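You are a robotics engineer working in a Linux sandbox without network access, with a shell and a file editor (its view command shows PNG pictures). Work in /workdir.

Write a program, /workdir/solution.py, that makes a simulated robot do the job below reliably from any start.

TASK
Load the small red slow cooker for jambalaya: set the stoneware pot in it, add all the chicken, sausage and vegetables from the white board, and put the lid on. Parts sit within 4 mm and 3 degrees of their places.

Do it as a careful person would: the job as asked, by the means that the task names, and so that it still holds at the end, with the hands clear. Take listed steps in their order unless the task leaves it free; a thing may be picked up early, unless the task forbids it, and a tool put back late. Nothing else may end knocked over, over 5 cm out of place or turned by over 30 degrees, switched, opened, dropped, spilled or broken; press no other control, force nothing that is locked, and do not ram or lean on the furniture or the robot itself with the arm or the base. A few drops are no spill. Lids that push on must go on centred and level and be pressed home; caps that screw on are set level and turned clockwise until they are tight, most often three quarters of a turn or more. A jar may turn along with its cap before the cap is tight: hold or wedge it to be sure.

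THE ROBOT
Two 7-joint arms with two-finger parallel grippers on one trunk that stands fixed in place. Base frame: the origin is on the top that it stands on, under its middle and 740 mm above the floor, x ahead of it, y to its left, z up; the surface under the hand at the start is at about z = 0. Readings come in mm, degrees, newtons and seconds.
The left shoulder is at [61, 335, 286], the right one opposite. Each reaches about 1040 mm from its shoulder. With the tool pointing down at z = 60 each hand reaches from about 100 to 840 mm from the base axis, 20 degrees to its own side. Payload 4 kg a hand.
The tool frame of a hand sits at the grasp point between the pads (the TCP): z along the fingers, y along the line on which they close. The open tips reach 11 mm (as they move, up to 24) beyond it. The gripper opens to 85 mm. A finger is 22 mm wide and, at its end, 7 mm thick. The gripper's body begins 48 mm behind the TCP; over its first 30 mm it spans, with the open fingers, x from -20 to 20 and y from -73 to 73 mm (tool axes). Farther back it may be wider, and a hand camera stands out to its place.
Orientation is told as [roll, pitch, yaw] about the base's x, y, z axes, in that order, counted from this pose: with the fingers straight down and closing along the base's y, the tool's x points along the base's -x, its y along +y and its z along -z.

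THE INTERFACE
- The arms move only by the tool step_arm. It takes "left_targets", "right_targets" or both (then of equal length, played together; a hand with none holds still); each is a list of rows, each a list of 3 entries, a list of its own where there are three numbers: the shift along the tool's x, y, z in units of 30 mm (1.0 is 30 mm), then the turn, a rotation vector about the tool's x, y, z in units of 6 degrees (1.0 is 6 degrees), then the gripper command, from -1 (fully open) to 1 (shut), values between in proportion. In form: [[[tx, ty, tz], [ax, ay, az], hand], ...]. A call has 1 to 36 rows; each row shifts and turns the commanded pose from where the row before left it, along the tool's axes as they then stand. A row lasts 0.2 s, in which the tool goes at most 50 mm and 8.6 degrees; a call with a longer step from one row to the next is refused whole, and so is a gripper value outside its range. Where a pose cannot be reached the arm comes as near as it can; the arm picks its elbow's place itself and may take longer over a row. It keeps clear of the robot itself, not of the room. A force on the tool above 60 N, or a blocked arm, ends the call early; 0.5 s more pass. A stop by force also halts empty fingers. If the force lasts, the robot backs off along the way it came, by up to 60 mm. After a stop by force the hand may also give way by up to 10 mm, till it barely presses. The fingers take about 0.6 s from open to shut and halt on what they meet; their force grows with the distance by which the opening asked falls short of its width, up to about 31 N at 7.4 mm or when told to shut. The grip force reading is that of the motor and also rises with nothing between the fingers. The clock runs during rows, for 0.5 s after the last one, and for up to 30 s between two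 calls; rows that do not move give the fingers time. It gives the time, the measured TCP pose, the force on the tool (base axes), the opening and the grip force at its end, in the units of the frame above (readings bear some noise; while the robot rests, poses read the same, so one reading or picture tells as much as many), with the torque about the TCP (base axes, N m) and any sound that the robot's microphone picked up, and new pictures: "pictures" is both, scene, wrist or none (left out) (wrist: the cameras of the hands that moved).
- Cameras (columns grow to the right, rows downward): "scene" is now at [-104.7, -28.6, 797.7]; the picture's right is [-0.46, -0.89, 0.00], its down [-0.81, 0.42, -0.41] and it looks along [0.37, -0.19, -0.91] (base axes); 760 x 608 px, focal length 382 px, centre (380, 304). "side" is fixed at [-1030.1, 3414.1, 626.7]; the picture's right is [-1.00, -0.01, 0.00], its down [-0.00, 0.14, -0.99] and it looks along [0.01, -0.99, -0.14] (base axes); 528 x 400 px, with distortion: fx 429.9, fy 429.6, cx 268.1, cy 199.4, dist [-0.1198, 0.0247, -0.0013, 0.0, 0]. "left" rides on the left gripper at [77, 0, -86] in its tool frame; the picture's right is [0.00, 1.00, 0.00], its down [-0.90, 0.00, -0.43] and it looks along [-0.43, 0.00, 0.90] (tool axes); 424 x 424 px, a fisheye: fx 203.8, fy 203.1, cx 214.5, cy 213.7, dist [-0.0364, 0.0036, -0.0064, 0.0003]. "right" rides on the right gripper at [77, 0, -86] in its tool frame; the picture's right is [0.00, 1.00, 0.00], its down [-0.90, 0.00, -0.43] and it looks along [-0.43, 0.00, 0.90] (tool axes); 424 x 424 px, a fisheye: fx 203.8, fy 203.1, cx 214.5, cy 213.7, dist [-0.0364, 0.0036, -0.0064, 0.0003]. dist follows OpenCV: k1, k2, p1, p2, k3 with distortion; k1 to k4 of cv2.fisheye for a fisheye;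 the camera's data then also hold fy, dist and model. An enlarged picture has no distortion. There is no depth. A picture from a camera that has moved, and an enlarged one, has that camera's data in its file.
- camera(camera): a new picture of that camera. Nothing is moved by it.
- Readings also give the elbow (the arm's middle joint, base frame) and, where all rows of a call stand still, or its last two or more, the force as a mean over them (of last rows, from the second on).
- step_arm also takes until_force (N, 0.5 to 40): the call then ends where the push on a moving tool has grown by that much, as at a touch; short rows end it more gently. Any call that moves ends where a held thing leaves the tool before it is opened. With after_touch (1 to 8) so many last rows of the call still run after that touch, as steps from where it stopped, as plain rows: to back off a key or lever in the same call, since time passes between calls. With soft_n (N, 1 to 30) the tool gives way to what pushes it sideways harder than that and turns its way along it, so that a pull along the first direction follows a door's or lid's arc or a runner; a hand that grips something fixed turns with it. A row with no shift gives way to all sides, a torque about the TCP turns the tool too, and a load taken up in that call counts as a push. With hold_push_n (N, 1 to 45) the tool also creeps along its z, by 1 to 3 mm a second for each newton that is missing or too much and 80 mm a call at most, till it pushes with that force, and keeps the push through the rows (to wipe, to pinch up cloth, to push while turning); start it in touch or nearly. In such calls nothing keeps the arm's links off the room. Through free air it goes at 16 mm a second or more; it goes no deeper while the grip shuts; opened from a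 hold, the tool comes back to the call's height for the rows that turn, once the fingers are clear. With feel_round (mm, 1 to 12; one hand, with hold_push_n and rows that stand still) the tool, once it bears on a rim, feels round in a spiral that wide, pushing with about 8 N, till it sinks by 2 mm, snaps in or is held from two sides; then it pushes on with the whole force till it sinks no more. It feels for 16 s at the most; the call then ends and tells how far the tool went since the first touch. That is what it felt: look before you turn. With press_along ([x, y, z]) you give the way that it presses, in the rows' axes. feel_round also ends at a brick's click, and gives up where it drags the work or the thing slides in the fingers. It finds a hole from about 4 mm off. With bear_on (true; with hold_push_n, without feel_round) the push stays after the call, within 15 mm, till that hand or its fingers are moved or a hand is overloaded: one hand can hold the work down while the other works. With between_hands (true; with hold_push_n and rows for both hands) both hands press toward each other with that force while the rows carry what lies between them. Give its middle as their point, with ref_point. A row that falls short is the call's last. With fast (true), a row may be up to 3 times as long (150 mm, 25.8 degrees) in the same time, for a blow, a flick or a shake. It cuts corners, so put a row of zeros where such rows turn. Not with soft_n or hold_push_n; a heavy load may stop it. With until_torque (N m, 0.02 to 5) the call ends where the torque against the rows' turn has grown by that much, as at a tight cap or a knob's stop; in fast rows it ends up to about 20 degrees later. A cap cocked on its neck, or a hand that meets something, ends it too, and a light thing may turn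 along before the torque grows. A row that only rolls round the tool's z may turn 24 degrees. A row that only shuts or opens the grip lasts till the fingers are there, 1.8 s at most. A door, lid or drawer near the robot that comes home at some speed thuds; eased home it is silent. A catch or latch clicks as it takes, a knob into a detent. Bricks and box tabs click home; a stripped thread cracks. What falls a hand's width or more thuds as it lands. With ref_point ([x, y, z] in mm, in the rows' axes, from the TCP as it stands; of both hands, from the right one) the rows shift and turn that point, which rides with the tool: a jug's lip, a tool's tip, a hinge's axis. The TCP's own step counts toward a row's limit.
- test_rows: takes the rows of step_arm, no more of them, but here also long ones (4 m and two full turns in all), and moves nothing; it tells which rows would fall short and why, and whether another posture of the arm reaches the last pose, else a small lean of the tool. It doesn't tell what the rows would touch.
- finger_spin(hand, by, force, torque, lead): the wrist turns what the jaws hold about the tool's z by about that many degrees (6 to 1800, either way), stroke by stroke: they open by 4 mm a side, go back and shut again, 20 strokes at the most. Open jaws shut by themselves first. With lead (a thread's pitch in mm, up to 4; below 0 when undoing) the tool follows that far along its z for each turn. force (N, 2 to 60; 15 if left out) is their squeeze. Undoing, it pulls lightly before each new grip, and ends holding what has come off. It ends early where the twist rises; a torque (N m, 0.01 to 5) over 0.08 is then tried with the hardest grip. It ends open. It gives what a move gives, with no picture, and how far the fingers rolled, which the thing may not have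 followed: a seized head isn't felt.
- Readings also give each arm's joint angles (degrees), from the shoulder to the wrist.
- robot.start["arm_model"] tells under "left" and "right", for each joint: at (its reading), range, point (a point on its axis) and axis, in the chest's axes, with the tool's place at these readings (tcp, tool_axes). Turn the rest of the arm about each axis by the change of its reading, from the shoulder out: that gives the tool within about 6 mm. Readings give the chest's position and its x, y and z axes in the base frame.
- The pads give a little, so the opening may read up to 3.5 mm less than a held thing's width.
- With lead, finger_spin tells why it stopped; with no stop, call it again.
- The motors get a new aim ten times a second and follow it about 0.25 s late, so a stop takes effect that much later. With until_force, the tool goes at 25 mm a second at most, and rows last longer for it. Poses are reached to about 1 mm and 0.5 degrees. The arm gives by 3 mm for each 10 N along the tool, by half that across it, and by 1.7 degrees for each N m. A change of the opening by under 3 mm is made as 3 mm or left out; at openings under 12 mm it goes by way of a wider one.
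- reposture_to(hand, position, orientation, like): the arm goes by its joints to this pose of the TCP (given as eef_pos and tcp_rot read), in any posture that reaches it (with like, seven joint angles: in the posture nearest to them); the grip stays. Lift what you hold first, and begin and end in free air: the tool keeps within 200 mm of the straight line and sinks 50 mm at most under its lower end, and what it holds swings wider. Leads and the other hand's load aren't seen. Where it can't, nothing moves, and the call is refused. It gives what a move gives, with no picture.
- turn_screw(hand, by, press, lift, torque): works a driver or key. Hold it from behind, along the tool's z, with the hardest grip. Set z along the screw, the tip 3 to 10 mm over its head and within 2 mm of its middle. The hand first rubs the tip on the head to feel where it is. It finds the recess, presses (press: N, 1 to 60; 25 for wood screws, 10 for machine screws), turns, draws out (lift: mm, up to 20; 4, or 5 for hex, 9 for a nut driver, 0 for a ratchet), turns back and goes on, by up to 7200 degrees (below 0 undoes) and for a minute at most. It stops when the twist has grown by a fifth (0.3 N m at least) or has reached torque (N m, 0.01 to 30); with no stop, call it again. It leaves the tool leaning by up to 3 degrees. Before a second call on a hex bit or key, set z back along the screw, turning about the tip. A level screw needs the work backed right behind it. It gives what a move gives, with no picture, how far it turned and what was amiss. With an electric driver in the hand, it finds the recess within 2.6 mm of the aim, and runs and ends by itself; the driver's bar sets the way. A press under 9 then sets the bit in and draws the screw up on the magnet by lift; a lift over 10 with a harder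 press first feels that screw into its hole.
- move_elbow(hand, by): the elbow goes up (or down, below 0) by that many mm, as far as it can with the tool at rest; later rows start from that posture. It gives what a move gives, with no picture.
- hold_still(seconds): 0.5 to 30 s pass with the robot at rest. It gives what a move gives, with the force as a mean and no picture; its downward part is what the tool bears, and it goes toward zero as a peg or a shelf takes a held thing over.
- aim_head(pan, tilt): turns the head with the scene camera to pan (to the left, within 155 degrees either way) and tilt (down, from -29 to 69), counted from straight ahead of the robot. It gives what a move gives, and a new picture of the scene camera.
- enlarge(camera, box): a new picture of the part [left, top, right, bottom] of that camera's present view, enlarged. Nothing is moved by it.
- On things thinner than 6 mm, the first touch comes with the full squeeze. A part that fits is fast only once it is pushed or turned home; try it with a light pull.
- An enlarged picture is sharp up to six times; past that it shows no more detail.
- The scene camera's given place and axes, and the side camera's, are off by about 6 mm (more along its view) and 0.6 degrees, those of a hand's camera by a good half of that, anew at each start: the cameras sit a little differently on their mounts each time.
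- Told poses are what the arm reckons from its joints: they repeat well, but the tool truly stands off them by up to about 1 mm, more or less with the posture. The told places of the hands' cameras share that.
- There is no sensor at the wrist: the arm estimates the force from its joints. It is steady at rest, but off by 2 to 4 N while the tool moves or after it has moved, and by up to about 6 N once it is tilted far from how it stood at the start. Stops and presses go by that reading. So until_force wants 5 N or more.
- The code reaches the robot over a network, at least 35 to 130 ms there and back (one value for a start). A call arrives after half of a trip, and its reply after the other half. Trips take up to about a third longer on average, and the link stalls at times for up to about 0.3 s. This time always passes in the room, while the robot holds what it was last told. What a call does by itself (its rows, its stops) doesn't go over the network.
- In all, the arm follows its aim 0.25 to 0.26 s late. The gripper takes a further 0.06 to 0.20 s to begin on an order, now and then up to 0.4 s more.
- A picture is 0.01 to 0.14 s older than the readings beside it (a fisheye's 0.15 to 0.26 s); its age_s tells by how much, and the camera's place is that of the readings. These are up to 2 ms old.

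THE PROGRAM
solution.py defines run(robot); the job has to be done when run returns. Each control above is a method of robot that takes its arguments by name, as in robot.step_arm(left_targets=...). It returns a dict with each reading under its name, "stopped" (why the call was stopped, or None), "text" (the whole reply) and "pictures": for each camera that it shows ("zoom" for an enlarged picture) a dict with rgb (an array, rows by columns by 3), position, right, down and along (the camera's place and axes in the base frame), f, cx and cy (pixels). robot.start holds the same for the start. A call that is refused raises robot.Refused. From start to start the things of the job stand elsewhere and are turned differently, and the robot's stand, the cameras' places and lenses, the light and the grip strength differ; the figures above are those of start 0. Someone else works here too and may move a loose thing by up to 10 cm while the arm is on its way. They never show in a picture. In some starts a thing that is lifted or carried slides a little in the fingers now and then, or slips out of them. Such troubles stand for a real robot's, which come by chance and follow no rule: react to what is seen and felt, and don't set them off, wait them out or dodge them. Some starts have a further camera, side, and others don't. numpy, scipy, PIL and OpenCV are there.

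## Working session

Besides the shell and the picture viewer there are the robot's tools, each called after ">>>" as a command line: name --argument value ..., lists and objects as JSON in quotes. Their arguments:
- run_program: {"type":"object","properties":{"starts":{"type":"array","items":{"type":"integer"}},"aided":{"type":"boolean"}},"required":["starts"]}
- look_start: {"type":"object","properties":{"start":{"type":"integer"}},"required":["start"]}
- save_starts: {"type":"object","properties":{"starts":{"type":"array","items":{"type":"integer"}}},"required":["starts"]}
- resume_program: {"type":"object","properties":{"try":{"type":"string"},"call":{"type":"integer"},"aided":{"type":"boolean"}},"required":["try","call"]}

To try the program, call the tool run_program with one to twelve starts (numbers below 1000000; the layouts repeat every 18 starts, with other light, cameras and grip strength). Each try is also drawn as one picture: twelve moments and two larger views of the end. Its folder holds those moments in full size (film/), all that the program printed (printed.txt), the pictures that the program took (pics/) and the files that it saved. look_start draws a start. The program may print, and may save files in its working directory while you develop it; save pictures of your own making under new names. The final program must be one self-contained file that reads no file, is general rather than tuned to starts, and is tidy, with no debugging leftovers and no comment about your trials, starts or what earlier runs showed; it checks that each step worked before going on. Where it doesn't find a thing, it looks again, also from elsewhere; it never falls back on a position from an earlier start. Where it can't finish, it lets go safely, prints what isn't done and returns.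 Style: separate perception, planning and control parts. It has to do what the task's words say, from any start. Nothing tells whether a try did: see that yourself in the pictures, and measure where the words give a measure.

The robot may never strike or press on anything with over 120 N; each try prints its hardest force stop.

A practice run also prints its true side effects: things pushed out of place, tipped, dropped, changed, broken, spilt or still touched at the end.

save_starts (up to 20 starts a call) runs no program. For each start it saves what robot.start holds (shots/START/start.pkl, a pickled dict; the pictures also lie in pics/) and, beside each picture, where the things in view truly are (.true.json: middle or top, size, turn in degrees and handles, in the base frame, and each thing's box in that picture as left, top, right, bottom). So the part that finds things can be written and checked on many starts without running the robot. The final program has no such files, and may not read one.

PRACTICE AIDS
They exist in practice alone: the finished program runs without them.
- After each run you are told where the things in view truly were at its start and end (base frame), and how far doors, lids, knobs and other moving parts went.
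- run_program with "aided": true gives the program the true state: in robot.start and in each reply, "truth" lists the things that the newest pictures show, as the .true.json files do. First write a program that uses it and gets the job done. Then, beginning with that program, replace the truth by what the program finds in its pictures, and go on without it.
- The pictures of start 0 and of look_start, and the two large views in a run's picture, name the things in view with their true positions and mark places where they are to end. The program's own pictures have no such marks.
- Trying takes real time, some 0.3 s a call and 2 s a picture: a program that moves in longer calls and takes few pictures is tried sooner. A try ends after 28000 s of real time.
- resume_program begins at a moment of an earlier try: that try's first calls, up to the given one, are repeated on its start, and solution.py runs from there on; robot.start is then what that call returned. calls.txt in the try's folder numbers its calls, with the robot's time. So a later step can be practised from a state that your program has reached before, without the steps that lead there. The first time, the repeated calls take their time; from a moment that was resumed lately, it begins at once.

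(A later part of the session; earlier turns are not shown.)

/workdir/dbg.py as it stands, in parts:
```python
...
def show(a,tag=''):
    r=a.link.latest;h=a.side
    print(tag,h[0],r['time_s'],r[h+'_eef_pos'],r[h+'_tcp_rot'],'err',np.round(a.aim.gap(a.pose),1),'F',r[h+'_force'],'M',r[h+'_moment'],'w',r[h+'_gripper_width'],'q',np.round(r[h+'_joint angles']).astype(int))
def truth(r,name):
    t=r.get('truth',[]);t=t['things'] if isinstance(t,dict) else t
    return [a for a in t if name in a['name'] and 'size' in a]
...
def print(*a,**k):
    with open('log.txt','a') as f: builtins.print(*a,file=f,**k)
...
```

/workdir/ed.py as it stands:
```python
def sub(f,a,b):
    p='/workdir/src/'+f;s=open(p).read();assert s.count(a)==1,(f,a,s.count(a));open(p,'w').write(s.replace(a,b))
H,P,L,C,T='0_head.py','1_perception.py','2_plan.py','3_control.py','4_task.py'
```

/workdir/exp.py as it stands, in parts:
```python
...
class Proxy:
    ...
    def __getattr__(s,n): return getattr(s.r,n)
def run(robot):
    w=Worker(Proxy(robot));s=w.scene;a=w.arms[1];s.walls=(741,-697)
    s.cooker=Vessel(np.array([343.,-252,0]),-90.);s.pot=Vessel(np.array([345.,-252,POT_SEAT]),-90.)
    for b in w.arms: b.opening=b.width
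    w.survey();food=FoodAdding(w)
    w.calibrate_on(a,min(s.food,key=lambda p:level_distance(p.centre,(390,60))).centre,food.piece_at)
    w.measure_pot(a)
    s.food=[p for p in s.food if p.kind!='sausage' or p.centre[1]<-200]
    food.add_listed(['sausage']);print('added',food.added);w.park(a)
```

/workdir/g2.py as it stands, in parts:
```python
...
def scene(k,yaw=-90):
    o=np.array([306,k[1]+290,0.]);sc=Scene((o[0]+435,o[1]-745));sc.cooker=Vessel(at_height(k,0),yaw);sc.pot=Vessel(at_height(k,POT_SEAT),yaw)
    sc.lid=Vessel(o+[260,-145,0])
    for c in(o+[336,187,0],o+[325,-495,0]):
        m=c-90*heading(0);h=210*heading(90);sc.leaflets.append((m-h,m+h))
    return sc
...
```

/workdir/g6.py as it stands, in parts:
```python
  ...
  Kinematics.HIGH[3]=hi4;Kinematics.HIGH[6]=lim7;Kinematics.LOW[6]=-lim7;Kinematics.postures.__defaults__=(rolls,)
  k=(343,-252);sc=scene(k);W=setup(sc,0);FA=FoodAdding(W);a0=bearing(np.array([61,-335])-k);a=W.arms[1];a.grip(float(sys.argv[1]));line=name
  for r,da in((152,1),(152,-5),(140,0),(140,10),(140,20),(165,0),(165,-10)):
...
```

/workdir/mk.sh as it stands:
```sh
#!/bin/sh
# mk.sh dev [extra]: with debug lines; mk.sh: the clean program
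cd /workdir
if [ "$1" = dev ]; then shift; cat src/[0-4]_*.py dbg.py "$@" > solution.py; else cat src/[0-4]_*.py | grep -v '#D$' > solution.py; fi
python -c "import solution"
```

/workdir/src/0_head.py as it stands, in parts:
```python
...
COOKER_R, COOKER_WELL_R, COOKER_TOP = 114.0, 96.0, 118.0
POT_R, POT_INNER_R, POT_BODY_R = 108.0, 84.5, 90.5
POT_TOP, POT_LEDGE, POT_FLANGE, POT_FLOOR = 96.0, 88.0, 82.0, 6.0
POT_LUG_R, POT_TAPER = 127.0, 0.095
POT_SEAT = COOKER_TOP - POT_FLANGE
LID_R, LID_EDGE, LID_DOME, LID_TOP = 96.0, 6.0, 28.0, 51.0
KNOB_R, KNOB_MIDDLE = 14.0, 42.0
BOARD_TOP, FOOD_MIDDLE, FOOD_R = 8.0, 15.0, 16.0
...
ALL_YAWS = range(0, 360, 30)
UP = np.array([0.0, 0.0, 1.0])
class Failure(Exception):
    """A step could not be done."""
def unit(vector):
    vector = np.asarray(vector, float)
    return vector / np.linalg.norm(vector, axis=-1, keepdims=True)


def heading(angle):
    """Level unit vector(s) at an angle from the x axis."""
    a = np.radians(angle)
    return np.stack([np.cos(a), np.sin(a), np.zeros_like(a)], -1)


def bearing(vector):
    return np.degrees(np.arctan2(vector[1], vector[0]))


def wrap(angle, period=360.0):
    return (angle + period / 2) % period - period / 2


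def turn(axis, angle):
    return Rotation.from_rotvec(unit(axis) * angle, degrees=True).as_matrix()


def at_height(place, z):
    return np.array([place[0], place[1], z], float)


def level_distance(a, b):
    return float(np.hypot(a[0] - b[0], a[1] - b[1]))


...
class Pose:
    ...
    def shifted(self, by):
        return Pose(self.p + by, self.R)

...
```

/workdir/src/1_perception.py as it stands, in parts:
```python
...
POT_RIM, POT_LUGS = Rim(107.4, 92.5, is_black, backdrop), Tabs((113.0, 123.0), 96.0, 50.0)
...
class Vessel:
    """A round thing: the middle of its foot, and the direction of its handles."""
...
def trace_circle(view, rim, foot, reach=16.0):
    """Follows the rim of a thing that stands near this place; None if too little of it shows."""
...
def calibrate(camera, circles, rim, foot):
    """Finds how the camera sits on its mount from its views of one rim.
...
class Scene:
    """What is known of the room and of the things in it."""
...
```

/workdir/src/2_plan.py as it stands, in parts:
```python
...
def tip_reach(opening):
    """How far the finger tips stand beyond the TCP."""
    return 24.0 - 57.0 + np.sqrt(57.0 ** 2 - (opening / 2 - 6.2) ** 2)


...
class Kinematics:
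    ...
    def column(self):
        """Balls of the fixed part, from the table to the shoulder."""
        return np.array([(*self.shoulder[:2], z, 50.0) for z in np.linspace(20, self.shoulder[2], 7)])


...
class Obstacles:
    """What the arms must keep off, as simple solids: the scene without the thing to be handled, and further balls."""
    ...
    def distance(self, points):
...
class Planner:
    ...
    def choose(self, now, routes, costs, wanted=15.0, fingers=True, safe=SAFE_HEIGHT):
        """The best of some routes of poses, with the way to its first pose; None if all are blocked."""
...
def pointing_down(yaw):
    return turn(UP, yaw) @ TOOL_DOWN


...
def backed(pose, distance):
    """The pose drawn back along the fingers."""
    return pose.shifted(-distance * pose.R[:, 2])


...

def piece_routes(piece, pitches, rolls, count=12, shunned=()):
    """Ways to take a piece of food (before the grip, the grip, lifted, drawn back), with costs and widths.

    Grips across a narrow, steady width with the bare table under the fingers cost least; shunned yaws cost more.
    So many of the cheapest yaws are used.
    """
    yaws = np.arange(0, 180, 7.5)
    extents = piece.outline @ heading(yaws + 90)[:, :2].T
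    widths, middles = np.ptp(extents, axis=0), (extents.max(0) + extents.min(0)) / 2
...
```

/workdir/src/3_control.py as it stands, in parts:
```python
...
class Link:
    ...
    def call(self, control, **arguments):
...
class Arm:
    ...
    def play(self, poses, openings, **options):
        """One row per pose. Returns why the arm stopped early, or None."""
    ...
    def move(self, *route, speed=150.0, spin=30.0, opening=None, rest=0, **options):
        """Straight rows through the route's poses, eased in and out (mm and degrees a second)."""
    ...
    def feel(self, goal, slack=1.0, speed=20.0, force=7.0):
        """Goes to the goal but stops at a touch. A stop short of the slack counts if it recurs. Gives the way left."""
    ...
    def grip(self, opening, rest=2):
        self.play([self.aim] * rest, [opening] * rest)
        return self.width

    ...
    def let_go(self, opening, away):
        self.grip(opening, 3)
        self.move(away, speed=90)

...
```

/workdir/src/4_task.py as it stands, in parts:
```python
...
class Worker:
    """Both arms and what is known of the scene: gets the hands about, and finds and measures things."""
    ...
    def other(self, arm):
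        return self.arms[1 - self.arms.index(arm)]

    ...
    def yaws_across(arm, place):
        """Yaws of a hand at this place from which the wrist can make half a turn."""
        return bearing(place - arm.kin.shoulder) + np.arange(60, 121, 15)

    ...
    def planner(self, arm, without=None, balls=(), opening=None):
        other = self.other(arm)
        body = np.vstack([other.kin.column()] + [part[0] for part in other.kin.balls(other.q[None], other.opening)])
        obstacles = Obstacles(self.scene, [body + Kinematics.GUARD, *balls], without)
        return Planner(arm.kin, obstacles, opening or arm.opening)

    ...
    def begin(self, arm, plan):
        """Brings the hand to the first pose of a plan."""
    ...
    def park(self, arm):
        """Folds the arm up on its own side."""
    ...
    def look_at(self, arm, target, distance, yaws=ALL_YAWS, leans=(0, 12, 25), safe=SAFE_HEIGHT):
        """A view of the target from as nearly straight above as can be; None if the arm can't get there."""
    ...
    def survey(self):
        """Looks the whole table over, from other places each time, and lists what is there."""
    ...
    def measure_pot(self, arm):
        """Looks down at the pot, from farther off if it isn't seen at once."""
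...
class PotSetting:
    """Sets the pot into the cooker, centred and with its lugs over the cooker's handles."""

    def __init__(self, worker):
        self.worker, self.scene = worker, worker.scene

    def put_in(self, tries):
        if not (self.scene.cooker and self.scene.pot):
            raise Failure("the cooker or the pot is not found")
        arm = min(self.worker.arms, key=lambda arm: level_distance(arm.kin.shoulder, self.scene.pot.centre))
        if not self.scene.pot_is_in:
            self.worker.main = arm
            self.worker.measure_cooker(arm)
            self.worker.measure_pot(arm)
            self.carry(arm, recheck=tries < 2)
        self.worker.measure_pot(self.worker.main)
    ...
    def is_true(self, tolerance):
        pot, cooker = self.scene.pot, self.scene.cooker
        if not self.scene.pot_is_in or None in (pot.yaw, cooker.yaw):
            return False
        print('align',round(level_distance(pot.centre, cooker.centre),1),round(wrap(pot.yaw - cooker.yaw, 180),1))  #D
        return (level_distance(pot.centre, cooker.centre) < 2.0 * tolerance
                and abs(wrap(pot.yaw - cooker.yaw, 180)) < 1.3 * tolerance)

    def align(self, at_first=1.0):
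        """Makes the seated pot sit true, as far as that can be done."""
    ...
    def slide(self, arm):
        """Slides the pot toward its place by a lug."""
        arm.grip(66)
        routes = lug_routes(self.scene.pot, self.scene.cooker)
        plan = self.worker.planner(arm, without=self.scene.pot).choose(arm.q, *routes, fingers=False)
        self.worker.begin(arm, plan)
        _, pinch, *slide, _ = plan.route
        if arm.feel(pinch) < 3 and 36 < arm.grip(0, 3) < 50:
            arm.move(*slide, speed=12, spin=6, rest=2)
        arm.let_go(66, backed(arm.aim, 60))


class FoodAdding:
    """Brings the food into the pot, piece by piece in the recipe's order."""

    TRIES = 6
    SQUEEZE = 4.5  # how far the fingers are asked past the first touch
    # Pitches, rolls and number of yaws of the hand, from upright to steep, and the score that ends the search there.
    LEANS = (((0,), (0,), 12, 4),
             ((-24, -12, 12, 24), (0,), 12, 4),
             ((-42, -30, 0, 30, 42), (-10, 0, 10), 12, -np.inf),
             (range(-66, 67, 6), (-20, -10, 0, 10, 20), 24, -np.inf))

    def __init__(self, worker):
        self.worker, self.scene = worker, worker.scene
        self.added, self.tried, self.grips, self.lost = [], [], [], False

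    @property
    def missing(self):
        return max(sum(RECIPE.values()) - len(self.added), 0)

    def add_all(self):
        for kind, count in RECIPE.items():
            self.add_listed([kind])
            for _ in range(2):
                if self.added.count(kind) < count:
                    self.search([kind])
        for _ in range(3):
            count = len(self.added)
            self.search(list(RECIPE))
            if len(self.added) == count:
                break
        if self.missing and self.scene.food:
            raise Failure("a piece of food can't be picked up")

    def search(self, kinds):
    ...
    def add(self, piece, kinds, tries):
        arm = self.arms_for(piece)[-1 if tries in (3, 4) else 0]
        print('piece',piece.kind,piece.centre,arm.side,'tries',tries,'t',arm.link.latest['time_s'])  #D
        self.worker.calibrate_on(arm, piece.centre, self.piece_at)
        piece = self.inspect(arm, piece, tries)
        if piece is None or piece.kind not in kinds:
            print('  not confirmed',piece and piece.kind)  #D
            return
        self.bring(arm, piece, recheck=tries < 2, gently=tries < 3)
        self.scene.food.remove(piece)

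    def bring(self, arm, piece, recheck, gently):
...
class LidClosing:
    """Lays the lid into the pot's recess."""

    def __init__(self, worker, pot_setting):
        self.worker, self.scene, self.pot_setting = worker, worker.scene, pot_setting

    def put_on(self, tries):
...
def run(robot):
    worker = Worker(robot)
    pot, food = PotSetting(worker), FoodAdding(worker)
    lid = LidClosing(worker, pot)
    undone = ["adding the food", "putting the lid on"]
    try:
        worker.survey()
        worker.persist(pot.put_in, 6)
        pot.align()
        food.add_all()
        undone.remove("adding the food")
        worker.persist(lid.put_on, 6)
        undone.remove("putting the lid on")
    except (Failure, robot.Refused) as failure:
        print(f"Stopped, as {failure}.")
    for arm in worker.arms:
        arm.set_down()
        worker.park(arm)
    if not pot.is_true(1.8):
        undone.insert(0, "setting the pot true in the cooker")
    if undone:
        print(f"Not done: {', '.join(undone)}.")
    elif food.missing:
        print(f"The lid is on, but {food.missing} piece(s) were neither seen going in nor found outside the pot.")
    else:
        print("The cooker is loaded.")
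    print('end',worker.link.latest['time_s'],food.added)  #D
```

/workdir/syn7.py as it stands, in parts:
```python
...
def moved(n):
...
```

```bash
cd /workdir && cut -c1-260 runs/064_start320/log.txt; cat runs/064_start320/calls.txt | tail -26 | tr '\n' ';'
```

```text
SURVEY t 374.6 (745.0, -355.0) leaf [array([550.,  30., 550., 450.]), array([ 550., -615.,  550., -195.])] ('cooker', array([ 343., -252.,    0.])) ('pot', array([ 345., -252.,   36.])) ('lid', array([ 577.7, -105.6,    0. ]))
    8 celery(463,187) celery(256,80) onion(134,196) pepper(102,44) sausage(322,-26) sausage(207,146) tomato(489,73) tomato(451,132)
  begin path 1 score -0.9 None r 384.3 [392.7, 181.6, 149.0] [-0.1, -0.1, 139.5] err [0.6 0.3] F [0.2, -0.5, -0.5] M [-0.07, -0.01, 0.16] w 49.6 q [ 76  53  46  63 -36  77 -76]
206 344.2 s hold_still;207 344.3 s camera;208 345.3 s hold_still;209 345.4 s camera;210 345.4 s camera;211 349.9 s step_arm;212 354.9 s step_arm;213 356.0 s hold_still;214 356.1 s camera;215 358.6 s step_arm;216 359.7 s hold_still;217 359.7 s camera;218 362.2 s step_arm;219 363.2 s hold_still;220 363.2 s camera;221 365.5 s step_arm;222 366.5 s hold_still;223 366.6 s camera;224 369.4 s reposture_to;225 372.0 s reposture_to;226 374.6 s reposture_to;227 379.2 s reposture_to;228 382.4 s reposture_to;229 384.3 s step_arm;230 385.3 s hold_still;231 385.4 s camera;
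```

```bash
cd /workdir && cat >> exp.py <<'E'
def find_walls(views): return (741.,-697.)
E
./mk.sh dev exp.py
```

```text
(no output)
```

>>> resume_program --try "060_start320" --call 207 --aided true

```text
start 320: the program ran to its end; ended at 580 s after 121 calls; force stops 0; side effects: none; picture: runs/065_start320/film.png
truly, at the start (base frame, mm): small red slow cooker middle [351.0, -252.0, 59.0], turned -90.0 degrees; black stoneware pot middle [372.0, -535.0, 48.0], turned -10.0 degrees; chicken piece middle [272.0, 181.0, 18.0], turned 81.0 degrees; chicken piece middle [394.0, 28.0, 20.0], turned -76.0 degrees; tomato chunk middle [492.0, 76.0, 10.0], turned -117.0 degrees; tomato chunk middle [453.0, 135.0, 10.0], turned 8.0 degrees; celery piece middle [464.0, 189.0, 9.0], turned 45.0 degrees; celery piece middle [263.0, 81.0, 17.0], turned -60.0 degrees; bell pepper piece middle [106.0, 45.0, 9.0], turned -7.0 degrees; onion wedge middle [141.0, 199.0, 10.0], turned -101.0 degrees; sausage piece middle [216.0, 145.0, 20.0], turned 168.0 degrees; sausage piece middle [329.0, -23.0, 20.0], turned 23.0 degrees; sausage piece middle [175.0, -206.0, 12.0], turned 47.0 degrees; small glass lid middle [576.0, -101.0, 26.0], turned -99.0 degrees; shrimp platter leaflet middle [642.0, 235.0, 133.0], turned -90.0 degrees; cooked shrimp middle [449.0, 259.0, 16.0], turned -5.0 degrees
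truly, at the end (base frame, mm): small red slow cooker middle [351.0, -252.0, 59.0], turned -90.0 degrees; black stoneware pot middle [345.0, -252.0, 84.0], turned -90.0 degrees; chicken piece middle [308.0, -254.0, 54.0], turned 6.0 degrees; chicken piece middle [385.0, -228.0, 54.0], turned -150.0 degrees; tomato chunk middle [492.0, 76.0, 10.0], turned -117.0 degrees; tomato chunk middle [453.0, 135.0, 10.0], turned 8.0 degrees; celery piece middle [464.0, 189.0, 9.0], turned 45.0 degrees; celery piece middle [259.0, 83.0, 17.0], turned -59.0 degrees; bell pepper piece middle [106.0, 45.0, 9.0], turned -7.0 degrees; onion wedge middle [141.0, 199.0, 10.0], turned -101.0 degrees; sausage piece middle [211.0, 146.0, 20.0], turned 169.0 degrees; sausage piece middle [328.0, -19.0, 20.0], turned 24.0 degrees; sausage piece middle [198.0, -298.0, 12.0], turned 46.0 degrees; small glass lid middle [576.0, -101.0, 26.0], turned -99.0 degrees; small cooker dial middle [222.0, -251.0, 49.0], turned to 0.0 degrees (shut 0.0, open 180.0); white cutting board middle [303.0, 51.0, 4.0], turned -89.0 degrees
truly, parts that move: small cooker dial turns from 0 (shut) to 180 (open) degrees: 0 at the start, 0 to 0 on the way, 0 at the end
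```

```bash
cd /workdir && cut -c1-260 runs/$(ls runs | tail -1)/log.txt
```

```text
SURVEY t 396.6 (741.0, -697.0) leaf [array([ 560., -660.,  560., -240.]), array([555.,  30., 555., 450.]), array([555.,  35., 555., 455.])] ('cooker', array([ 343., -252.,    0.])) ('pot', array([ 345., -252.,   36.])) ('lid', array([584.2, -93.7,   0. ]))
    10 celery(463,187) celery(255,81) onion(135,196) pepper(102,44) sausage(322,-26) sausage(327,-6) sausage(206,-301) sausage(207,147) tomato(489,73) tomato(451,132)
  pot circle None
  pot circle (0.77, array([ 348. , -244.6,  128.5]), 111.6)
  yaw 92.0 [-2.1 -1.9]
  pot [ 348.  -244.6   36. ] 90.0 TRUE black stoneware pot err [3.  7.4] z [36.0, 132.0] yaw -90.0 tilt 0 yawerr -0.0
piece sausage [ 205.8 -300.9   15. ] left tries 0 t 420.1
  begin path 1 score 1.8 None l 434.1 [279.4, -323.4, 148.4] [0.0, 0.0, -16.8] err [0.6 0.2] F [-0.6, 0.2, 1.2] M [-0.19, -0.03, 0.03] w 85.2 q [ 70  63  -4  30   3  87 124]
FAILED piece there is no free way to the piece
piece sausage [ 194.4 -300.6   15. ] right tries 1 t 442.1
  begin path 1 score 0.1 None r 466.1 [245.9, -357.9, 149.1] [-0.1, -0.2, -47.7] err [0.6 0.2] F [-0.7, -1.2, -0.6] M [0.02, 0.19, 0.08] w 49.6 q [-11  -1  -2 143   0  38 141]
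FAILED piece there is no free way to the piece
piece sausage [ 203.4 -301.8   15. ] left tries 2 t 488.1
FAILED piece there is no free way to the piece
piece sausage [ 197.  -295.1   15. ] left tries 3 t 509.4
FAILED piece there is no free way to the piece
piece sausage [ 197.4 -301.6   15. ] right tries 4 t 527.1
  begin path 1 score -1.7 None r 550.8 [248.0, -358.9, 149.0] [-0.1, 0.0, -48.3] err [0.6 0.1] F [-0.8, -0.7, -1.3] M [0.03, -0.1, 0.02] w 49.6 q [ -7   0   2 142   0  38 140]
FAILED piece there is no free way to the piece
piece sausage [ 192.4 -289.6   15. ] left tries 5 t 557.4
FAILED piece there is no free way to the piece
added []
```

```bash
cd /workdir && python - <<'E'
s=open('exp.py').read()
head=s[:s.index('def run(robot):')]
open('exph.py','w').write(head+'def find_walls(views): return (741.,-697.)\n')
open('exp.py','w').write(head+'''
def find_walls(views): return (741.,-697.)
def tell(w,tag):
    r=w.link.call('camera',camera='scene')
    print(tag,[(t['name'][:18],t['centre'],t['yaw'],t['tilt']) for n in('slow cooker','stoneware') for t in truth(r,n)])
def run(robot):
    w=Worker(Proxy(robot));s=w.scene;a=w.arms[1]
    s.cooker=Vessel(np.array([343.,-252,0]),-90.);s.pot=Vessel(np.array([345.,-252,POT_SEAT]),-90.);s.lid=Vessel(np.array([576.,-101,0]))
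    s.leaflets=[(np.array([555.,-660,0]),np.array([555.,-240,0])),(np.array([555.,30,0]),np.array([555.,450,0]))]
    for b in w.arms: b.opening=b.width
    w.park(w.arms[0]);a.grip(40);tell(w,'before')
    routes=[]
    for az,lean,flip in itertools.product((135,),(35,45,55),(0,180)):
        way=heading(az+180);R=turn(np.cross(way,UP),lean)@pointing_down(az+flip)
        tips=s.cooker.centre-(COOKER_R+14)*way+50*UP;near=backed(Pose(tips,R),tip_reach(40))
        routes.append([near.shifted(-20*way+40*UP),near])
    plan=w.planner(a).choose(a.q,routes,np.zeros(len(routes)));print(plan.index,plan.score)
    w.begin(a,plan);a.move(plan.route[1],speed=60);show(a,'near')
    print(a.feel(a.aim.shifted(25*way),force=5));show(a,'touch');tell(w,'touch')
    for i in range(4):
        print(a.move(a.aim.shifted(10*way),speed=10));show(a,'push');tell(w,'pushed')
    a.move(a.aim.shifted(-20*way),speed=40);tell(w,'after')
''')
E
./mk.sh dev exp.py
```

```text
(no output)
```

>>> resume_program --try "060_start320" --call 207 --aided true

```text
start 320: the program ran to its end; ended at 369 s after 24 calls; force stops 0; side effects: none; picture: runs/066_start320/film.png
truly, at the start (base frame, mm): small red slow cooker middle [351.0, -252.0, 59.0], turned -90.0 degrees; black stoneware pot middle [372.0, -535.0, 48.0], turned -10.0 degrees; chicken piece middle [272.0, 181.0, 18.0], turned 81.0 degrees; chicken piece middle [394.0, 28.0, 20.0], turned -76.0 degrees; tomato chunk middle [492.0, 76.0, 10.0], turned -117.0 degrees; tomato chunk middle [453.0, 135.0, 10.0], turned 8.0 degrees; celery piece middle [464.0, 189.0, 9.0], turned 45.0 degrees; celery piece middle [263.0, 81.0, 17.0], turned -60.0 degrees; bell pepper piece middle [106.0, 45.0, 9.0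], turned -7.0 degrees; onion wedge middle [141.0, 199.0, 10.0], turned -101.0 degrees; sausage piece middle [216.0, 145.0, 20.0], turned 168.0 degrees; sausage piece middle [329.0, -23.0, 20.0], turned 23.0 degrees; sausage piece middle [175.0, -206.0, 12.0], turned 47.0 degrees; small glass lid middle [576.0, -101.0, 26.0], turned -99.0 degrees; shrimp platter leaflet middle [642.0, 235.0, 133.0], turned -90.0 degrees; cooked shrimp middle [449.0, 259.0, 16.0], turned -5.0 degrees
truly, at the end (base frame, mm): small red slow cooker middle [376.0, -272.0, 59.0], turned -90.0 degrees; black stoneware pot middle [366.0, -269.0, 84.0], turned -89.0 degrees; chicken piece middle [329.0, -271.0, 54.0], turned 7.0 degrees; chicken piece middle [406.0, -245.0, 54.0], turned -149.0 degrees; tomato chunk middle [492.0, 76.0, 10.0], turned -117.0 degrees; tomato chunk middle [453.0, 135.0, 10.0], turned 8.0 degrees; celery piece middle [464.0, 189.0, 9.0], turned 45.0 degrees; celery piece middle [259.0, 83.0, 17.0], turned -59.0 degrees; bell pepper piece middle [106.0, 45.0, 9.0], turned -7.0 degrees; onion wedge middle [141.0, 199.0, 10.0], turned -101.0 degrees; sausage piece middle [211.0, 146.0, 20.0], turned 169.0 degrees; sausage piece middle [328.0, -19.0, 20.0], turned 24.0 degrees; sausage piece middle [198.0, -298.0, 12.0], turned 46.0 degrees; small glass lid middle [576.0, -101.0, 26.0], turned -99.0 degrees; small cooker dial middle [247.0, -272.0, 49.0], turned to 0.0 degrees (shut 0.0, open 180.0); white cutting board middle [303.0, 51.0, 4.0], turned -89.0 degrees
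truly, parts that move: small cooker dial turns from 0 (shut) to 180 (open) degrees: 0 at the start, 0 to 0 on the way, 0 at the end
```

```bash
cd /workdir && cut -c1-220 runs/$(ls runs | tail -1)/log.txt
```

```text
before [('small red slow coo', [351.0, -252.0, 59.0], -90.0, 0), ('black stoneware po', [345.0, -252.0, 84.0], -90.0, 0)]
0 1.22414560717547
  begin path 1 score 1.2 None r 355.6 [229.4, -138.2, 107.8] [0.0, 35.2, 135.1] err [0.5 0.2] F [-0.1, -2.4, -0.1] M [0.13, 0.04, 0.22] w 39.6 q [  99   30   22  130   26   45 -145]
near r 357.2 [243.5, -152.6, 67.3] [0.1, 35.1, 135.1] err [1.  0.1] F [0.1, -1.8, -0.3] M [0.16, 0.23, 0.36] w 39.6 q [  97   37   24  133   29   34 -147]
  feel 15.6 stopped in row 5 (right hand): the force on the tool changed by as muc [-1.4 -1.9  0.9]
  feel 15.7 stopped in row 3 (right hand): the force on the tool changed by as muc [-1.4 -1.4  0. ]
15.659799152843703
touch r 359.9 [250.1, -159.0, 68.5] [0.0, 35.1, 135.1] err [0. 0.] F [-1.4, -1.4, 0.0] M [0.07, 0.12, 0.35] w 39.6 q [  96   37   25  134   30   33 -146]
touch [('small red slow coo', [351.0, -252.0, 59.0], -90.0, 0), ('black stoneware po', [345.0, -252.0, 84.0], -90.0, 0)]
None
push r 361.7 [252.6, -160.0, 68.9] [0.0, 34.4, 134.9] err [7.6 0.7] F [-12.8, 8.3, 4.8] M [0.06, 0.37, -0.11] w 40.8 q [  95   36   25  134   30   32 -146]
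pushed [('small red slow coo', [352.0, -253.0, 59.0], -90.0, 0), ('black stoneware po', [346.0, -253.0, 84.0], -90.0, 0)]
None
push r 363.5 [260.6, -167.2, 68.4] [-0.1, 34.3, 135.0] err [7.  0.8] F [-10.6, 6.5, 2.3] M [0.13, 0.52, -0.07] w 40.8 q [  94   36   26  136   32   30 -146]
pushed [('small red slow coo', [362.0, -260.0, 59.0], -90.0, 0), ('black stoneware po', [353.0, -258.0, 84.0], -90.0, 0)]
None
push r 365.4 [267.4, -173.6, 68.1] [-0.1, 34.5, 135.3] err [7.7 0.7] F [-13.3, 8.4, 4.7] M [0.03, 0.32, -0.03] w 40.8 q [  94   36   28  136   33   29 -145]
pushed [('small red slow coo', [369.0, -265.0, 59.0], -90.0, 0), ('black stoneware po', [359.0, -263.0, 84.0], -89.0, 0)]
None
push r 367.2 [274.7, -180.2, 68.0] [-0.2, 34.3, 135.2] err [8.  0.8] F [-11.2, 7.6, 3.2] M [-0.02, 0.31, 0.06] w 40.8 q [  93   36   29  137   34   27 -145]
pushed [('small red slow coo', [376.0, -272.0, 59.0], -90.0, 0), ('black stoneware po', [366.0, -269.0, 84.0], -89.0, 0)]
after [('small red slow coo', [376.0, -272.0, 59.0], -90.0, 0), ('black stoneware po', [366.0, -269.0, 84.0], -89.0, 0)]
```

```bash
cd /workdir && python - <<'E'
from ed import *
sub(H,'''POT_SEAT = COOKER_TOP - POT_FLANGE
''','''POT_SEAT, POT_PLAY = COOKER_TOP - POT_FLANGE, 5.0
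''')
sub(L,'''def piece_routes(piece, pitches''','''def free_ways(scene, columns, distance):
    """Directions in which the cooker could slide so far without meeting anything."""
    food = [np.array([(*piece.centre, FOOD_R)]) for piece in scene.food]
    obstacles = Obstacles(Scene(scene.walls, scene.leaflets, lid=scene.lid), columns + food)
    spokes = heading(np.arange(0, 360, 5.0))
    outline = scene.cooker.centre + np.array([COOKER_R * spokes + 10 * UP, (POT_LUG_R + 8) * spokes + 75 * UP])
    return [way for way in heading(np.arange(0, 360, 15.0)) if obstacles.distance(outline + distance * way).min() > 6]


def drag_routes(pot, piece, ways, distance):
    """Ways to drag the pot off a piece with shut fingers on its inner wall: above, in it, dragged, loose, above."""
    away = unit((pot.centre - piece.centre) * [1, 1, 0])
    routes, costs = [], []
    for way, yaw in itertools.product([way for way in ways if way @ away > 0.3], range(0, 360, 90)):
        inside = Pose(pot.centre + 55 * way + (POT_LEDGE - 14 + tip_reach(0)) * UP, pointing_down(bearing(way) + yaw))
        dragged = inside.shifted((POT_INNER_R - 55 - 9 + distance) * way)
        loose = dragged.shifted(-25 * way)
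        routes.append([backed(inside, 60), inside, dragged, loose, backed(loose, 60)])
        costs.append(-30 * way @ away)
    return routes, costs


def piece_routes(piece, pitches''')
sub(T,'''    """Sets the pot into the cooker, centred and with its lugs over the cooker's handles."""

    def __init__(self, worker):
        self.worker, self.scene = worker, worker.scene
''','''    """Sets the pot into the cooker, centred and with its lugs over the cooker's handles."""

    DRAG = 42.0  # how far the pot may be dragged, once, with the cooker

    def __init__(self, worker):
        self.worker, self.scene, self.dragged = worker, worker.scene, False
''')
sub(T,'''        arm.let_go(66, backed(arm.aim, 60))

''','''        arm.let_go(66, backed(arm.aim, 60))

    def crowds(self, piece):
        """Whether the cooker is in the way of a hand at this piece, and may still be moved."""
        cooker = self.scene.cooker
        return not self.dragged and cooker.yaw is not None and level_distance(piece.centre, cooker.centre) < 190

    def make_room(self, piece):
        """Drags the cooker a little off a piece of food by the pot in it, then centres the pot anew."""
        arm, cooker = self.worker.main, self.scene.cooker
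        self.worker.measure_pot(arm)
        pot = self.scene.pot
        ways = free_ways(self.scene, [each.kin.column() for each in self.worker.arms], self.DRAG)
        routes, costs = drag_routes(pot, piece, ways, self.DRAG)
        arm.grip(0)
        plan = self.worker.planner(arm, without=pot).choose(arm.q, routes, costs, fingers=False) if routes else None
        self.worker.begin(arm, plan)
        above, inside, dragged, *away = plan.route
        if arm.feel(inside, speed=25) > 3:
            arm.move(above, speed=60)
            raise Failure("the fingers don't get into the pot")
        self.dragged, way = True, unit(dragged.p - inside.p)
        print('  drag',way,plan.score);tell(self.worker,'before')  #D
        arm.move(dragged, speed=10)
        show(arm,'dragged')  #D
        arm.move(*away, speed=50)
        self.scene.pot = Vessel(pot.centre + self.DRAG * way)
        cooker.centre = cooker.centre + (self.DRAG - POT_PLAY) * way
        self.worker.measure_pot(arm)
        self.scene.cooker = Vessel(at_height(self.scene.pot.centre - POT_PLAY * way, 0),
                                   cooker.yaw + wrap(self.scene.pot.yaw - pot.yaw, 180))
        tell(self.worker,'after');print(self.scene.cooker)  #D
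        self.align()
        tell(self.worker,'aligned')  #D

''')
sub(T,'''    TRIES = 6
''','''    TRIES = 8
''')
sub(T,'''    def __init__(self, worker):
        self.worker, self.scene = worker, worker.scene
        self.added,''','''    def __init__(self, worker, pot_setting):
        self.worker, self.scene, self.pot_setting = worker, worker.scene, pot_setting
        self.added,''')
sub(T,'''        self.bring(arm, piece, recheck=tries < 2, gently=tries < 3)
        self.scene.food.remove(piece)
''','''        if tries >= 4 and self.pot_setting.crowds(piece):
            with contextlib.suppress(Failure):
                return self.pot_setting.make_room(piece)
        self.bring(arm, piece, recheck=tries < 2, gently=tries < 3)
        self.scene.food.remove(piece)
''')
sub(T,'''    pot, food = PotSetting(worker), FoodAdding(worker)
    lid = LidClosing(worker, pot)
''','''    pot = PotSetting(worker)
    food, lid = FoodAdding(worker, pot), LidClosing(worker, pot)
''')
open('dbg.py','a').write('''
def tell(w,tag):
    r=w.link.call('camera',camera='scene');K,P=truth(r,'slow cooker'),truth(r,'stoneware')
    if K and P:
        k=np.array(K[0]['centre'])+8*heading(K[0]['yaw']-90);print('  TRUE',tag,'cooker',k,K[0]['yaw'],K[0]['tilt'],'pot-cooker',P[0]['centre']-k,P[0]['yaw'],P[0]['tilt'])
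''')
open('exp.py','w').write(open('exph.py').read()+'''
def run(robot):
    w=Worker(Proxy(robot));s=w.scene;a=w.arms[1]
    s.cooker=Vessel(np.array([343.,-252,0]),-90.);s.pot=Vessel(np.array([345.,-252,POT_SEAT]),-90.)
    for b in w.arms: b.opening=b.width
    w.survey();pot=PotSetting(w);food=FoodAdding(w,pot)
    top=s.pot.centre+POT_RIM.z*UP;circles=[]
    ac=w.yaws_across(a,top)
    for sh,d,y in((0,235,ac),(100*heading(90),285,ALL_YAWS),(-100*heading(90),285,ALL_YAWS),(0,235,ac+180)):
        v=w.look_at(a,top+sh,d,y,leans=(0,));c=v and trace_circle(v,POT_RIM,s.pot.centre);circles+=[c] if c else []
    print('calib',len(circles),calibrate(a.camera,circles,POT_RIM,s.pot.centre),a.camera.mount);w.calibrated.add(a)
    w.measure_pot(a)
    keep=list(s.food);piece=min(s.food,key=lambda p:level_distance(p.centre,(198,-298)))
    food.tried=[piece.centre]*4
    food.add(piece,['sausage'],4)
    piece=min(s.food,key=lambda p:level_distance(p.centre,(198,-298)))
    food.add(piece,['sausage'],5)
    print('added',food.added);w.park(a);tell(w,'end')
''')
E
sed -i 's/FoodAdding(W)/FoodAdding(W,None)/' syn*.py g*.py; ./mk.sh dev exp.py
```

```text
(no output)
```

>>> resume_program --try "060_start320" --call 207 --aided true

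```text
start 320: the program crashed; ended at 561 s after 139 calls; force stops 0; side effects: none; picture: runs/067_start320/film.png
truly, at the start (base frame, mm): small red slow cooker middle [351.0, -252.0, 59.0], turned -90.0 degrees; black stoneware pot middle [372.0, -535.0, 48.0], turned -10.0 degrees; chicken piece middle [272.0, 181.0, 18.0], turned 81.0 degrees; chicken piece middle [394.0, 28.0, 20.0], turned -76.0 degrees; tomato chunk middle [492.0, 76.0, 10.0], turned -117.0 degrees; tomato chunk middle [453.0, 135.0, 10.0], turned 8.0 degrees; celery piece middle [464.0, 189.0, 9.0], turned 45.0 degrees; celery piece middle [263.0, 81.0, 17.0], turned -60.0 degrees; bell pepper piece middle [106.0, 45.0, 9.0], turned -7.0 degrees; onion wedge middle [141.0, 199.0, 10.0], turned -101.0 degrees; sausage piece middle [216.0, 145.0, 20.0], turned 168.0 degrees; sausage piece middle [329.0, -23.0, 20.0], turned 23.0 degrees; sausage piece middle [175.0, -206.0, 12.0], turned 47.0 degrees; small glass lid middle [576.0, -101.0, 26.0], turned -99.0 degrees; shrimp platter leaflet middle [642.0, 235.0, 133.0], turned -90.0 degrees; cooked shrimp middle [449.0, 259.0, 16.0], turned -5.0 degrees
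truly, at the end (base frame, mm): small red slow cooker middle [367.0, -226.0, 59.0], turned -107.0 degrees; black stoneware pot middle [364.0, -223.0, 84.0], turned -107.0 degrees; chicken piece middle [329.0, -214.0, 54.0], turned -11.0 degrees; chicken piece middle [410.0, -212.0, 54.0], turned -167.0 degrees; tomato chunk middle [492.0, 76.0, 10.0], turned -117.0 degrees; tomato chunk middle [453.0, 135.0, 10.0], turned 8.0 degrees; celery piece middle [464.0, 189.0, 9.0], turned 45.0 degrees; celery piece middle [259.0, 83.0, 17.0], turned -59.0 degrees; bell pepper piece middle [106.0, 45.0, 9.0], turned -7.0 degrees; onion wedge middle [141.0, 199.0, 10.0], turned -101.0 degrees; sausage piece middle [211.0, 146.0, 20.0], turned 169.0 degrees; sausage piece middle [328.0, -19.0, 20.0], turned 24.0 degrees; sausage piece middle [196.0, -303.0, 12.0], turned 47.0 degrees; small glass lid middle [576.0, -101.0, 26.0], turned -99.0 degrees; small cooker dial middle [244.0, -188.0, 49.0], turned to 0.0 degrees (shut 0.0, open 180.0); white cutting board middle [303.0, 51.0, 4.0], turned -89.0 degrees
truly, parts that move: small cooker dial turns from 0 (shut) to 180 (open) degrees: 0 at the start, 0 to 0 on the way, 0 at the end
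Traceback (most recent call last):
  File "solution.py", line 2072, in run
    food.add(piece,['sausage'],4)
    ~~~~~~~~^^^^^^^^^^^^^^^^^^^^^
  File "solution.py", line 2041, in _logged
    try: _add(self,*a)
         ~~~~^^^^^^^^^
  File "solution.py", line 1759, in add
    self.bring(arm, piece, recheck=tries < 2, gently=tries < 3)
    ~~~~~~~~~~^^^^^^^^^^^^^^^^^^^^^^^^^^^^^^^^^^^^^^^^^^^^^^^^^
  File "solution.py", line 1765, in bring
    self.drop(arm)
    ~~~~~~~~~^^^^^
  File "solution.py", line 1866, in drop
    contents = find_contents(self.hover(arm), self.scene.pot)
                             ~~~~~~~~~~^^^^^
  File "solution.py", line 1853, in hover
    self.worker.begin(arm, self.worker.plan_to(arm, hover_poses(self.scene.pot)))
    ~~~~~~~~~~~~~~~~~^^^^^^^^^^^^^^^^^^^^^^^^^^^^^^^^^^^^^^^^^^^^^^^^^^^^^^^^^^^^
  File "solution.py", line 1420, in begin
    raise Failure("there is no free way for the arm")
<run_path>.Failure: there is no free way for the arm
```

```bash
cd /workdir && cut -c1-220 runs/$(ls runs | tail -1)/log.txt
```

```text
SURVEY t 396.5 (741.0, -697.0) leaf [array([ 560., -660.,  560., -240.]), array([555.,  30., 555., 450.]), array([555.,  35., 555., 455.]), array([555.,  40., 555., 460.])] ('cooker', array([ 343., -252.,    0.])) ('pot'
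    10 celery(463,187) celery(256,81) onion(135,196) pepper(102,45) sausage(322,-26) sausage(327,-7) sausage(206,-300) sausage(207,147) tomato(489,74) tomato(451,132)
  calib 4 [3.25, 0.15, 12.68, -0.23, 0.14, -0.16, 343.61, -251.5] [0.64, 1.74, 0.88, 0.43]
calib 4 None [0. 0. 0. 0. 0. 0.]
  pot circle None
  pot circle (0.76, array([ 343.7, -243.3,  128.5]), 111.6)
  yaw 90.0 [-0.3  0.1]
  pot [ 343.7 -243.3   36. ] 89.9 TRUE black stoneware pot err [-1.3  8.7] z [36.0, 132.0] yaw -90.0 tilt 0 yawerr -0.1
piece sausage [ 205.9 -300.5   15. ] left tries 4 t 420.0
  pot circle None
  pot circle (0.79, array([ 347.9, -244.8,  128.5]), 111.7)
  yaw 90.0 [-0.1  0.2]
  pot [ 347.9 -244.8   36. ] 90.1 TRUE black stoneware pot err [2.9 7.2] z [36.0, 132.0] yaw -90.0 tilt 0 yawerr 0.1
  feel 0.0 None [-0.2 -0.9 -1.3]
  drag [1.  0.3 0. ] 43.98497025584832
  TRUE before cooker [ 343. -252.   59.] -90.0 0 pot-cooker [ 2.  0. 25.] -90.0 0
dragged r 480.2 [455.9, -213.8, 131.7] [0.0, -1.3, -164.7] err [5.8 1.3] F [-12.4, 0.0, -0.9] M [-0.17, 0.57, 0.11] w 0.0 q [ 22  27   8 107  -5  48   4]
  pot circle None
  pot circle (0.6, array([ 366.5, -215.8,  128.5]), 111.5)
  yaw 74.0 [-1.9 -0.4]
  pot [ 366.5 -215.8   36. ] 72.9 TRUE black stoneware pot err [2.5 7.2] z [36.0, 132.0] yaw -107.0 tilt 0 yawerr -0.1
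  pot circle None
  begin path 2 score -11.1 None l 504.2 [181.1, -238.9, 90.5] [0.2, 41.9, 105.2] err [0.7 0.2] F [-1.2, -0.6, 4.3] M [0.63, -0.19, 0.16] w 50.4 q [  52   47  -41  119  133   36 -123]
  grasp [ 197.5 -301.8   15. ] slant 13 score -11.1 width 31 tcp [ 195.4 -293.4   27.6] lean 42
  piece [ 197.5 -301.8   15. ] None TRUE sausage piece err [-0.5 -3.8] z [0.0, 24.0] yaw 46.0 tilt 0
  feel 7.3 stopped in row 9 (left hand): the force on the tool changed by as much [-2.5 -0.2  2.1]
  feel 4.8 stopped in row 3 (left hand): the force on the tool changed by as much [-1.6 -1.1  1.9]
   pinch 27.4 27.6 0.8
   pinch 27.0 27.2 1.5
   deep 22.7 26.4 9.9
  begin path 0 score 2.8 None l 554.5 [180.4, -239.4, 103.0] [0.5, 42.2, 104.8] err [1.  0.7] F [-1.1, -1.1, 3.9] M [0.59, -0.08, 0.14] w 26.4 q [  51   45  -41  119  132   33 -122]
FAILED piece there is no free way for the arm
```

```bash
cd /workdir && ls runs/067_start320/film; grep -n 'calib\|pot circle\|  pot \[' runs/063_start320/log.txt | cut -c1-170; python - <<'E'
import cv2,numpy as np,glob
fs=sorted(glob.glob('runs/067_start320/film/*.png'))
im=[cv2.imread(f) for f in fs]
h,w=im[0].shape[:2]
cr=[]
for i,f in list(zip(im,fs))[4:12]:
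    c=cv2.resize(i[int(.25*h):int(.7*h),int(.35*w):int(.7*w)],None,fx=1.5,fy=1.5,interpolation=cv2.INTER_CUBIC);cv2.putText(c,f.split('/')[-1],(3,14),0,.5,(0,255,255));cr.append(c)
cv2.imwrite('h.png',np.vstack([np.hstack(cr[:4]),np.hstack(cr[4:])]))
E
```

```text
00_344s.png
01_363s.png
02_382s.png
03_402s.png
04_424s.png
05_447s.png
06_473s.png
07_473s.png
08_498s.png
09_524s.png
10_554s.png
11_561s.png
3:  calib 4 [2.29, 0.87, 10.71, -0.25, 0.25, -0.05, 342.56, -251.35] [0.37, 0.36, 0.52, 0.3]
6:  pot circle (0.86, array([ 372.5, -533.4,   92.5]), 107.9)
8:  pot [ 372.5 -533.4   -0. ] 170.6 TRUE black stoneware pot err [0.5 1.6] z [0.0, 96.0] yaw -10.0 tilt 0 yawerr 0.6
22:  pot circle (0.83, array([ 342.4, -250.2,  128.5]), 108.4)
24:  pot [ 342.4 -250.2   36. ] 91.0 TRUE black stoneware pot err [-0.6  0.8] z [36.0, 132.0] yaw -89.0 tilt 0 yawerr 0.0
155:  pot circle (0.84, array([ 342.4, -250.3,  128.5]), 108.5)
157:  pot [ 342.4 -250.3   36. ] 91.1 TRUE black stoneware pot err [-0.6  0.7] z [36.0, 132.0] yaw -89.0 tilt 0 yawerr 0.1
```

View /workdir/h.png

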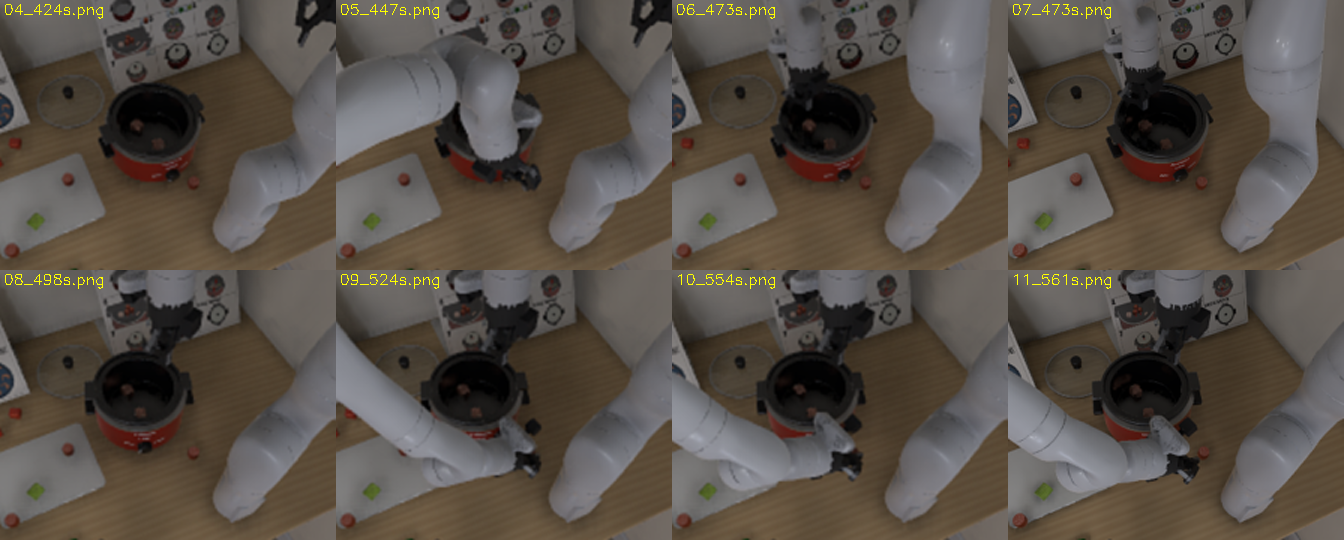

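```bash
cd /workdir && python - <<'E'
from ed import *
sub(H,'''POT_SEAT, POT_PLAY = COOKER_TOP - POT_FLANGE, 5.0
''','''POT_SEAT, POT_PLAY = COOKER_TOP - POT_FLANGE, COOKER_WELL_R - POT_BODY_R
''')
s=open('src/'+L).read();a=s.index('def drag_routes');b=s.index('def piece_routes')
open('src/'+L,'w').write(s[:a]+'''def push_routes(cooker, piece, ways):
    """Ways to push the cooker off a piece, low on its wall so that it can't rock: above, and just short of the wall."""
    away = unit((cooker.centre - piece.centre) * [1, 1, 0])
    routes, costs = [], []
    for way, lean, flip in itertools.product(ways, (35, 45, 55), (0, 180)):
        R = turn(np.cross(way, UP), lean) @ pointing_down(bearing(way) + flip)
        near = backed(Pose(cooker.centre - (COOKER_R + 14) * way + 50 * UP, R), tip_reach(40))
        routes.append([near.shifted(40 * UP - 20 * way), near])
        costs.append(-40 * way @ away)
    return routes, costs


'''+s[b:])
sub(L,'''def free_ways(scene, columns, distance):
    """Directions in which the cooker could slide so far without meeting anything."""
    food = [np.array([(*piece.centre, FOOD_R)]) for piece in scene.food]
''','''def free_ways(scene, piece, columns, distance):
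    """Directions in which the cooker could slide so far off a piece without meeting anything."""
    food = [np.array([(*p.centre, FOOD_R)]) for p in scene.food if p is not piece]
''')
sub(L,'''    return [way for way in heading(np.arange(0, 360, 15.0)) if obstacles.distance(outline + distance * way).min() > 6]
''','''    ways = heading(bearing(scene.cooker.centre - piece.centre) + np.arange(-70, 71, 10))
    return [way for way in ways if obstacles.distance(outline + distance * way).min() > 6]
''')
s=open('src/'+T).read();a=s.index('    def make_room');b=s.index('class FoodAdding')
open('src/'+T,'w').write(s[:a]+'''    def make_room(self, piece):
        """Pushes the cooker a little off a piece of food, then centres the pot, which lags within its play."""
        arm, cooker, pot = self.worker.main, self.scene.cooker, self.scene.pot
        ways = free_ways(self.scene, piece, [each.kin.column() for each in self.worker.arms], self.PUSH)
        self.worker.park(self.worker.other(arm))
        arm.grip(40)
        plan = self.worker.planner(arm).choose(arm.q, *push_routes(cooker, piece, ways)) if ways else None
        self.worker.begin(arm, plan)
        above, near = plan.route
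        way = unit((cooker.centre - near.p) * [1, 1, 0])
        print('  push',way,plan.score);tell(self.worker,'before')  #D
        arm.move(near, speed=60)
        arm.feel(near.shifted(20 * way), force=5)
        show(arm,'touch')  #D
        arm.move(arm.aim.shifted(self.PUSH * way), speed=10)
        show(arm,'pushed')  #D
        arm.move(arm.aim.shifted(-20 * way), arm.aim.shifted(above.p - near.p - 20 * way), speed=50)
        self.pushed = True
        self.scene.pot, cooker.centre = Vessel(pot.centre + self.PUSH * way), cooker.centre + self.PUSH * way
        self.worker.measure_pot(arm)
        self.scene.cooker = Vessel(at_height(self.scene.pot.centre + POT_PLAY / 2 * way, 0),
                                   cooker.yaw + wrap(self.scene.pot.yaw - pot.yaw, 180))
        tell(self.worker,'after');print(self.scene.cooker)  #D
        self.align()
        tell(self.worker,'aligned')  #D


'''+s[b:])
sub(T,'''    DRAG = 42.0  # how far the pot may be dragged, once, with the cooker
''','''    PUSH = 40.0  # how far the cooker may be pushed aside, once
''')
sub(T,'self.worker, self.scene, self.dragged = ','self.worker, self.scene, self.pushed = ')
sub(T,'''        cooker = self.scene.cooker
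        return not self.dragged and cooker.yaw is not None and level_distance(piece.centre, cooker.centre) < 190
''','''        return not self.pushed and self.is_true(1.8) and level_distance(piece.centre, self.scene.cooker.centre) < 190
''')
sub(T,'''            with contextlib.suppress(Failure):
                return self.pot_setting.make_room(piece)
        self.bring(arm, piece, recheck=tries < 2, gently=tries < 3)
        self.scene.food.remove(piece)
''','''            self.pot_setting.make_room(piece)
        else:
            self.bring(arm, piece, recheck=tries < 2, gently=tries < 3)
            self.scene.food.remove(piece)
''')
sub(T,"if tries >= 4 and self.pot_setting.crowds(piece):","if tries in (4, 5) and self.pot_setting.crowds(piece):")
open('exp.py','w').write(open('exph.py').read()+'''
def run(robot):
    w=Worker(Proxy(robot));s=w.scene;a=w.arms[1]
    s.cooker=Vessel(np.array([342.6,-251.4,0]),-90.);s.pot=Vessel(np.array([345.,-252,POT_SEAT]),-90.)
    for b in w.arms: b.opening=b.width
    a.camera.mount=np.array([2.29,0.87,10.71,-0.25,0.25,-0.05]);w.calibrated.add(a)
    w.survey();pot=PotSetting(w);food=FoodAdding(w,pot)
    w.measure_pot(a)
    piece=min(s.food,key=lambda p:level_distance(p.centre,(198,-298)))
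    food.tried=[piece.centre]*4
    food.add(piece,['sausage'],4)
    piece=min(s.food,key=lambda p:level_distance(p.centre,(198,-298)))
    food.add(piece,['sausage'],5)
    print('added',food.added);w.park(a);tell(w,'end')
''')
E
./mk.sh dev exp.py
```

```text
(no output)
```

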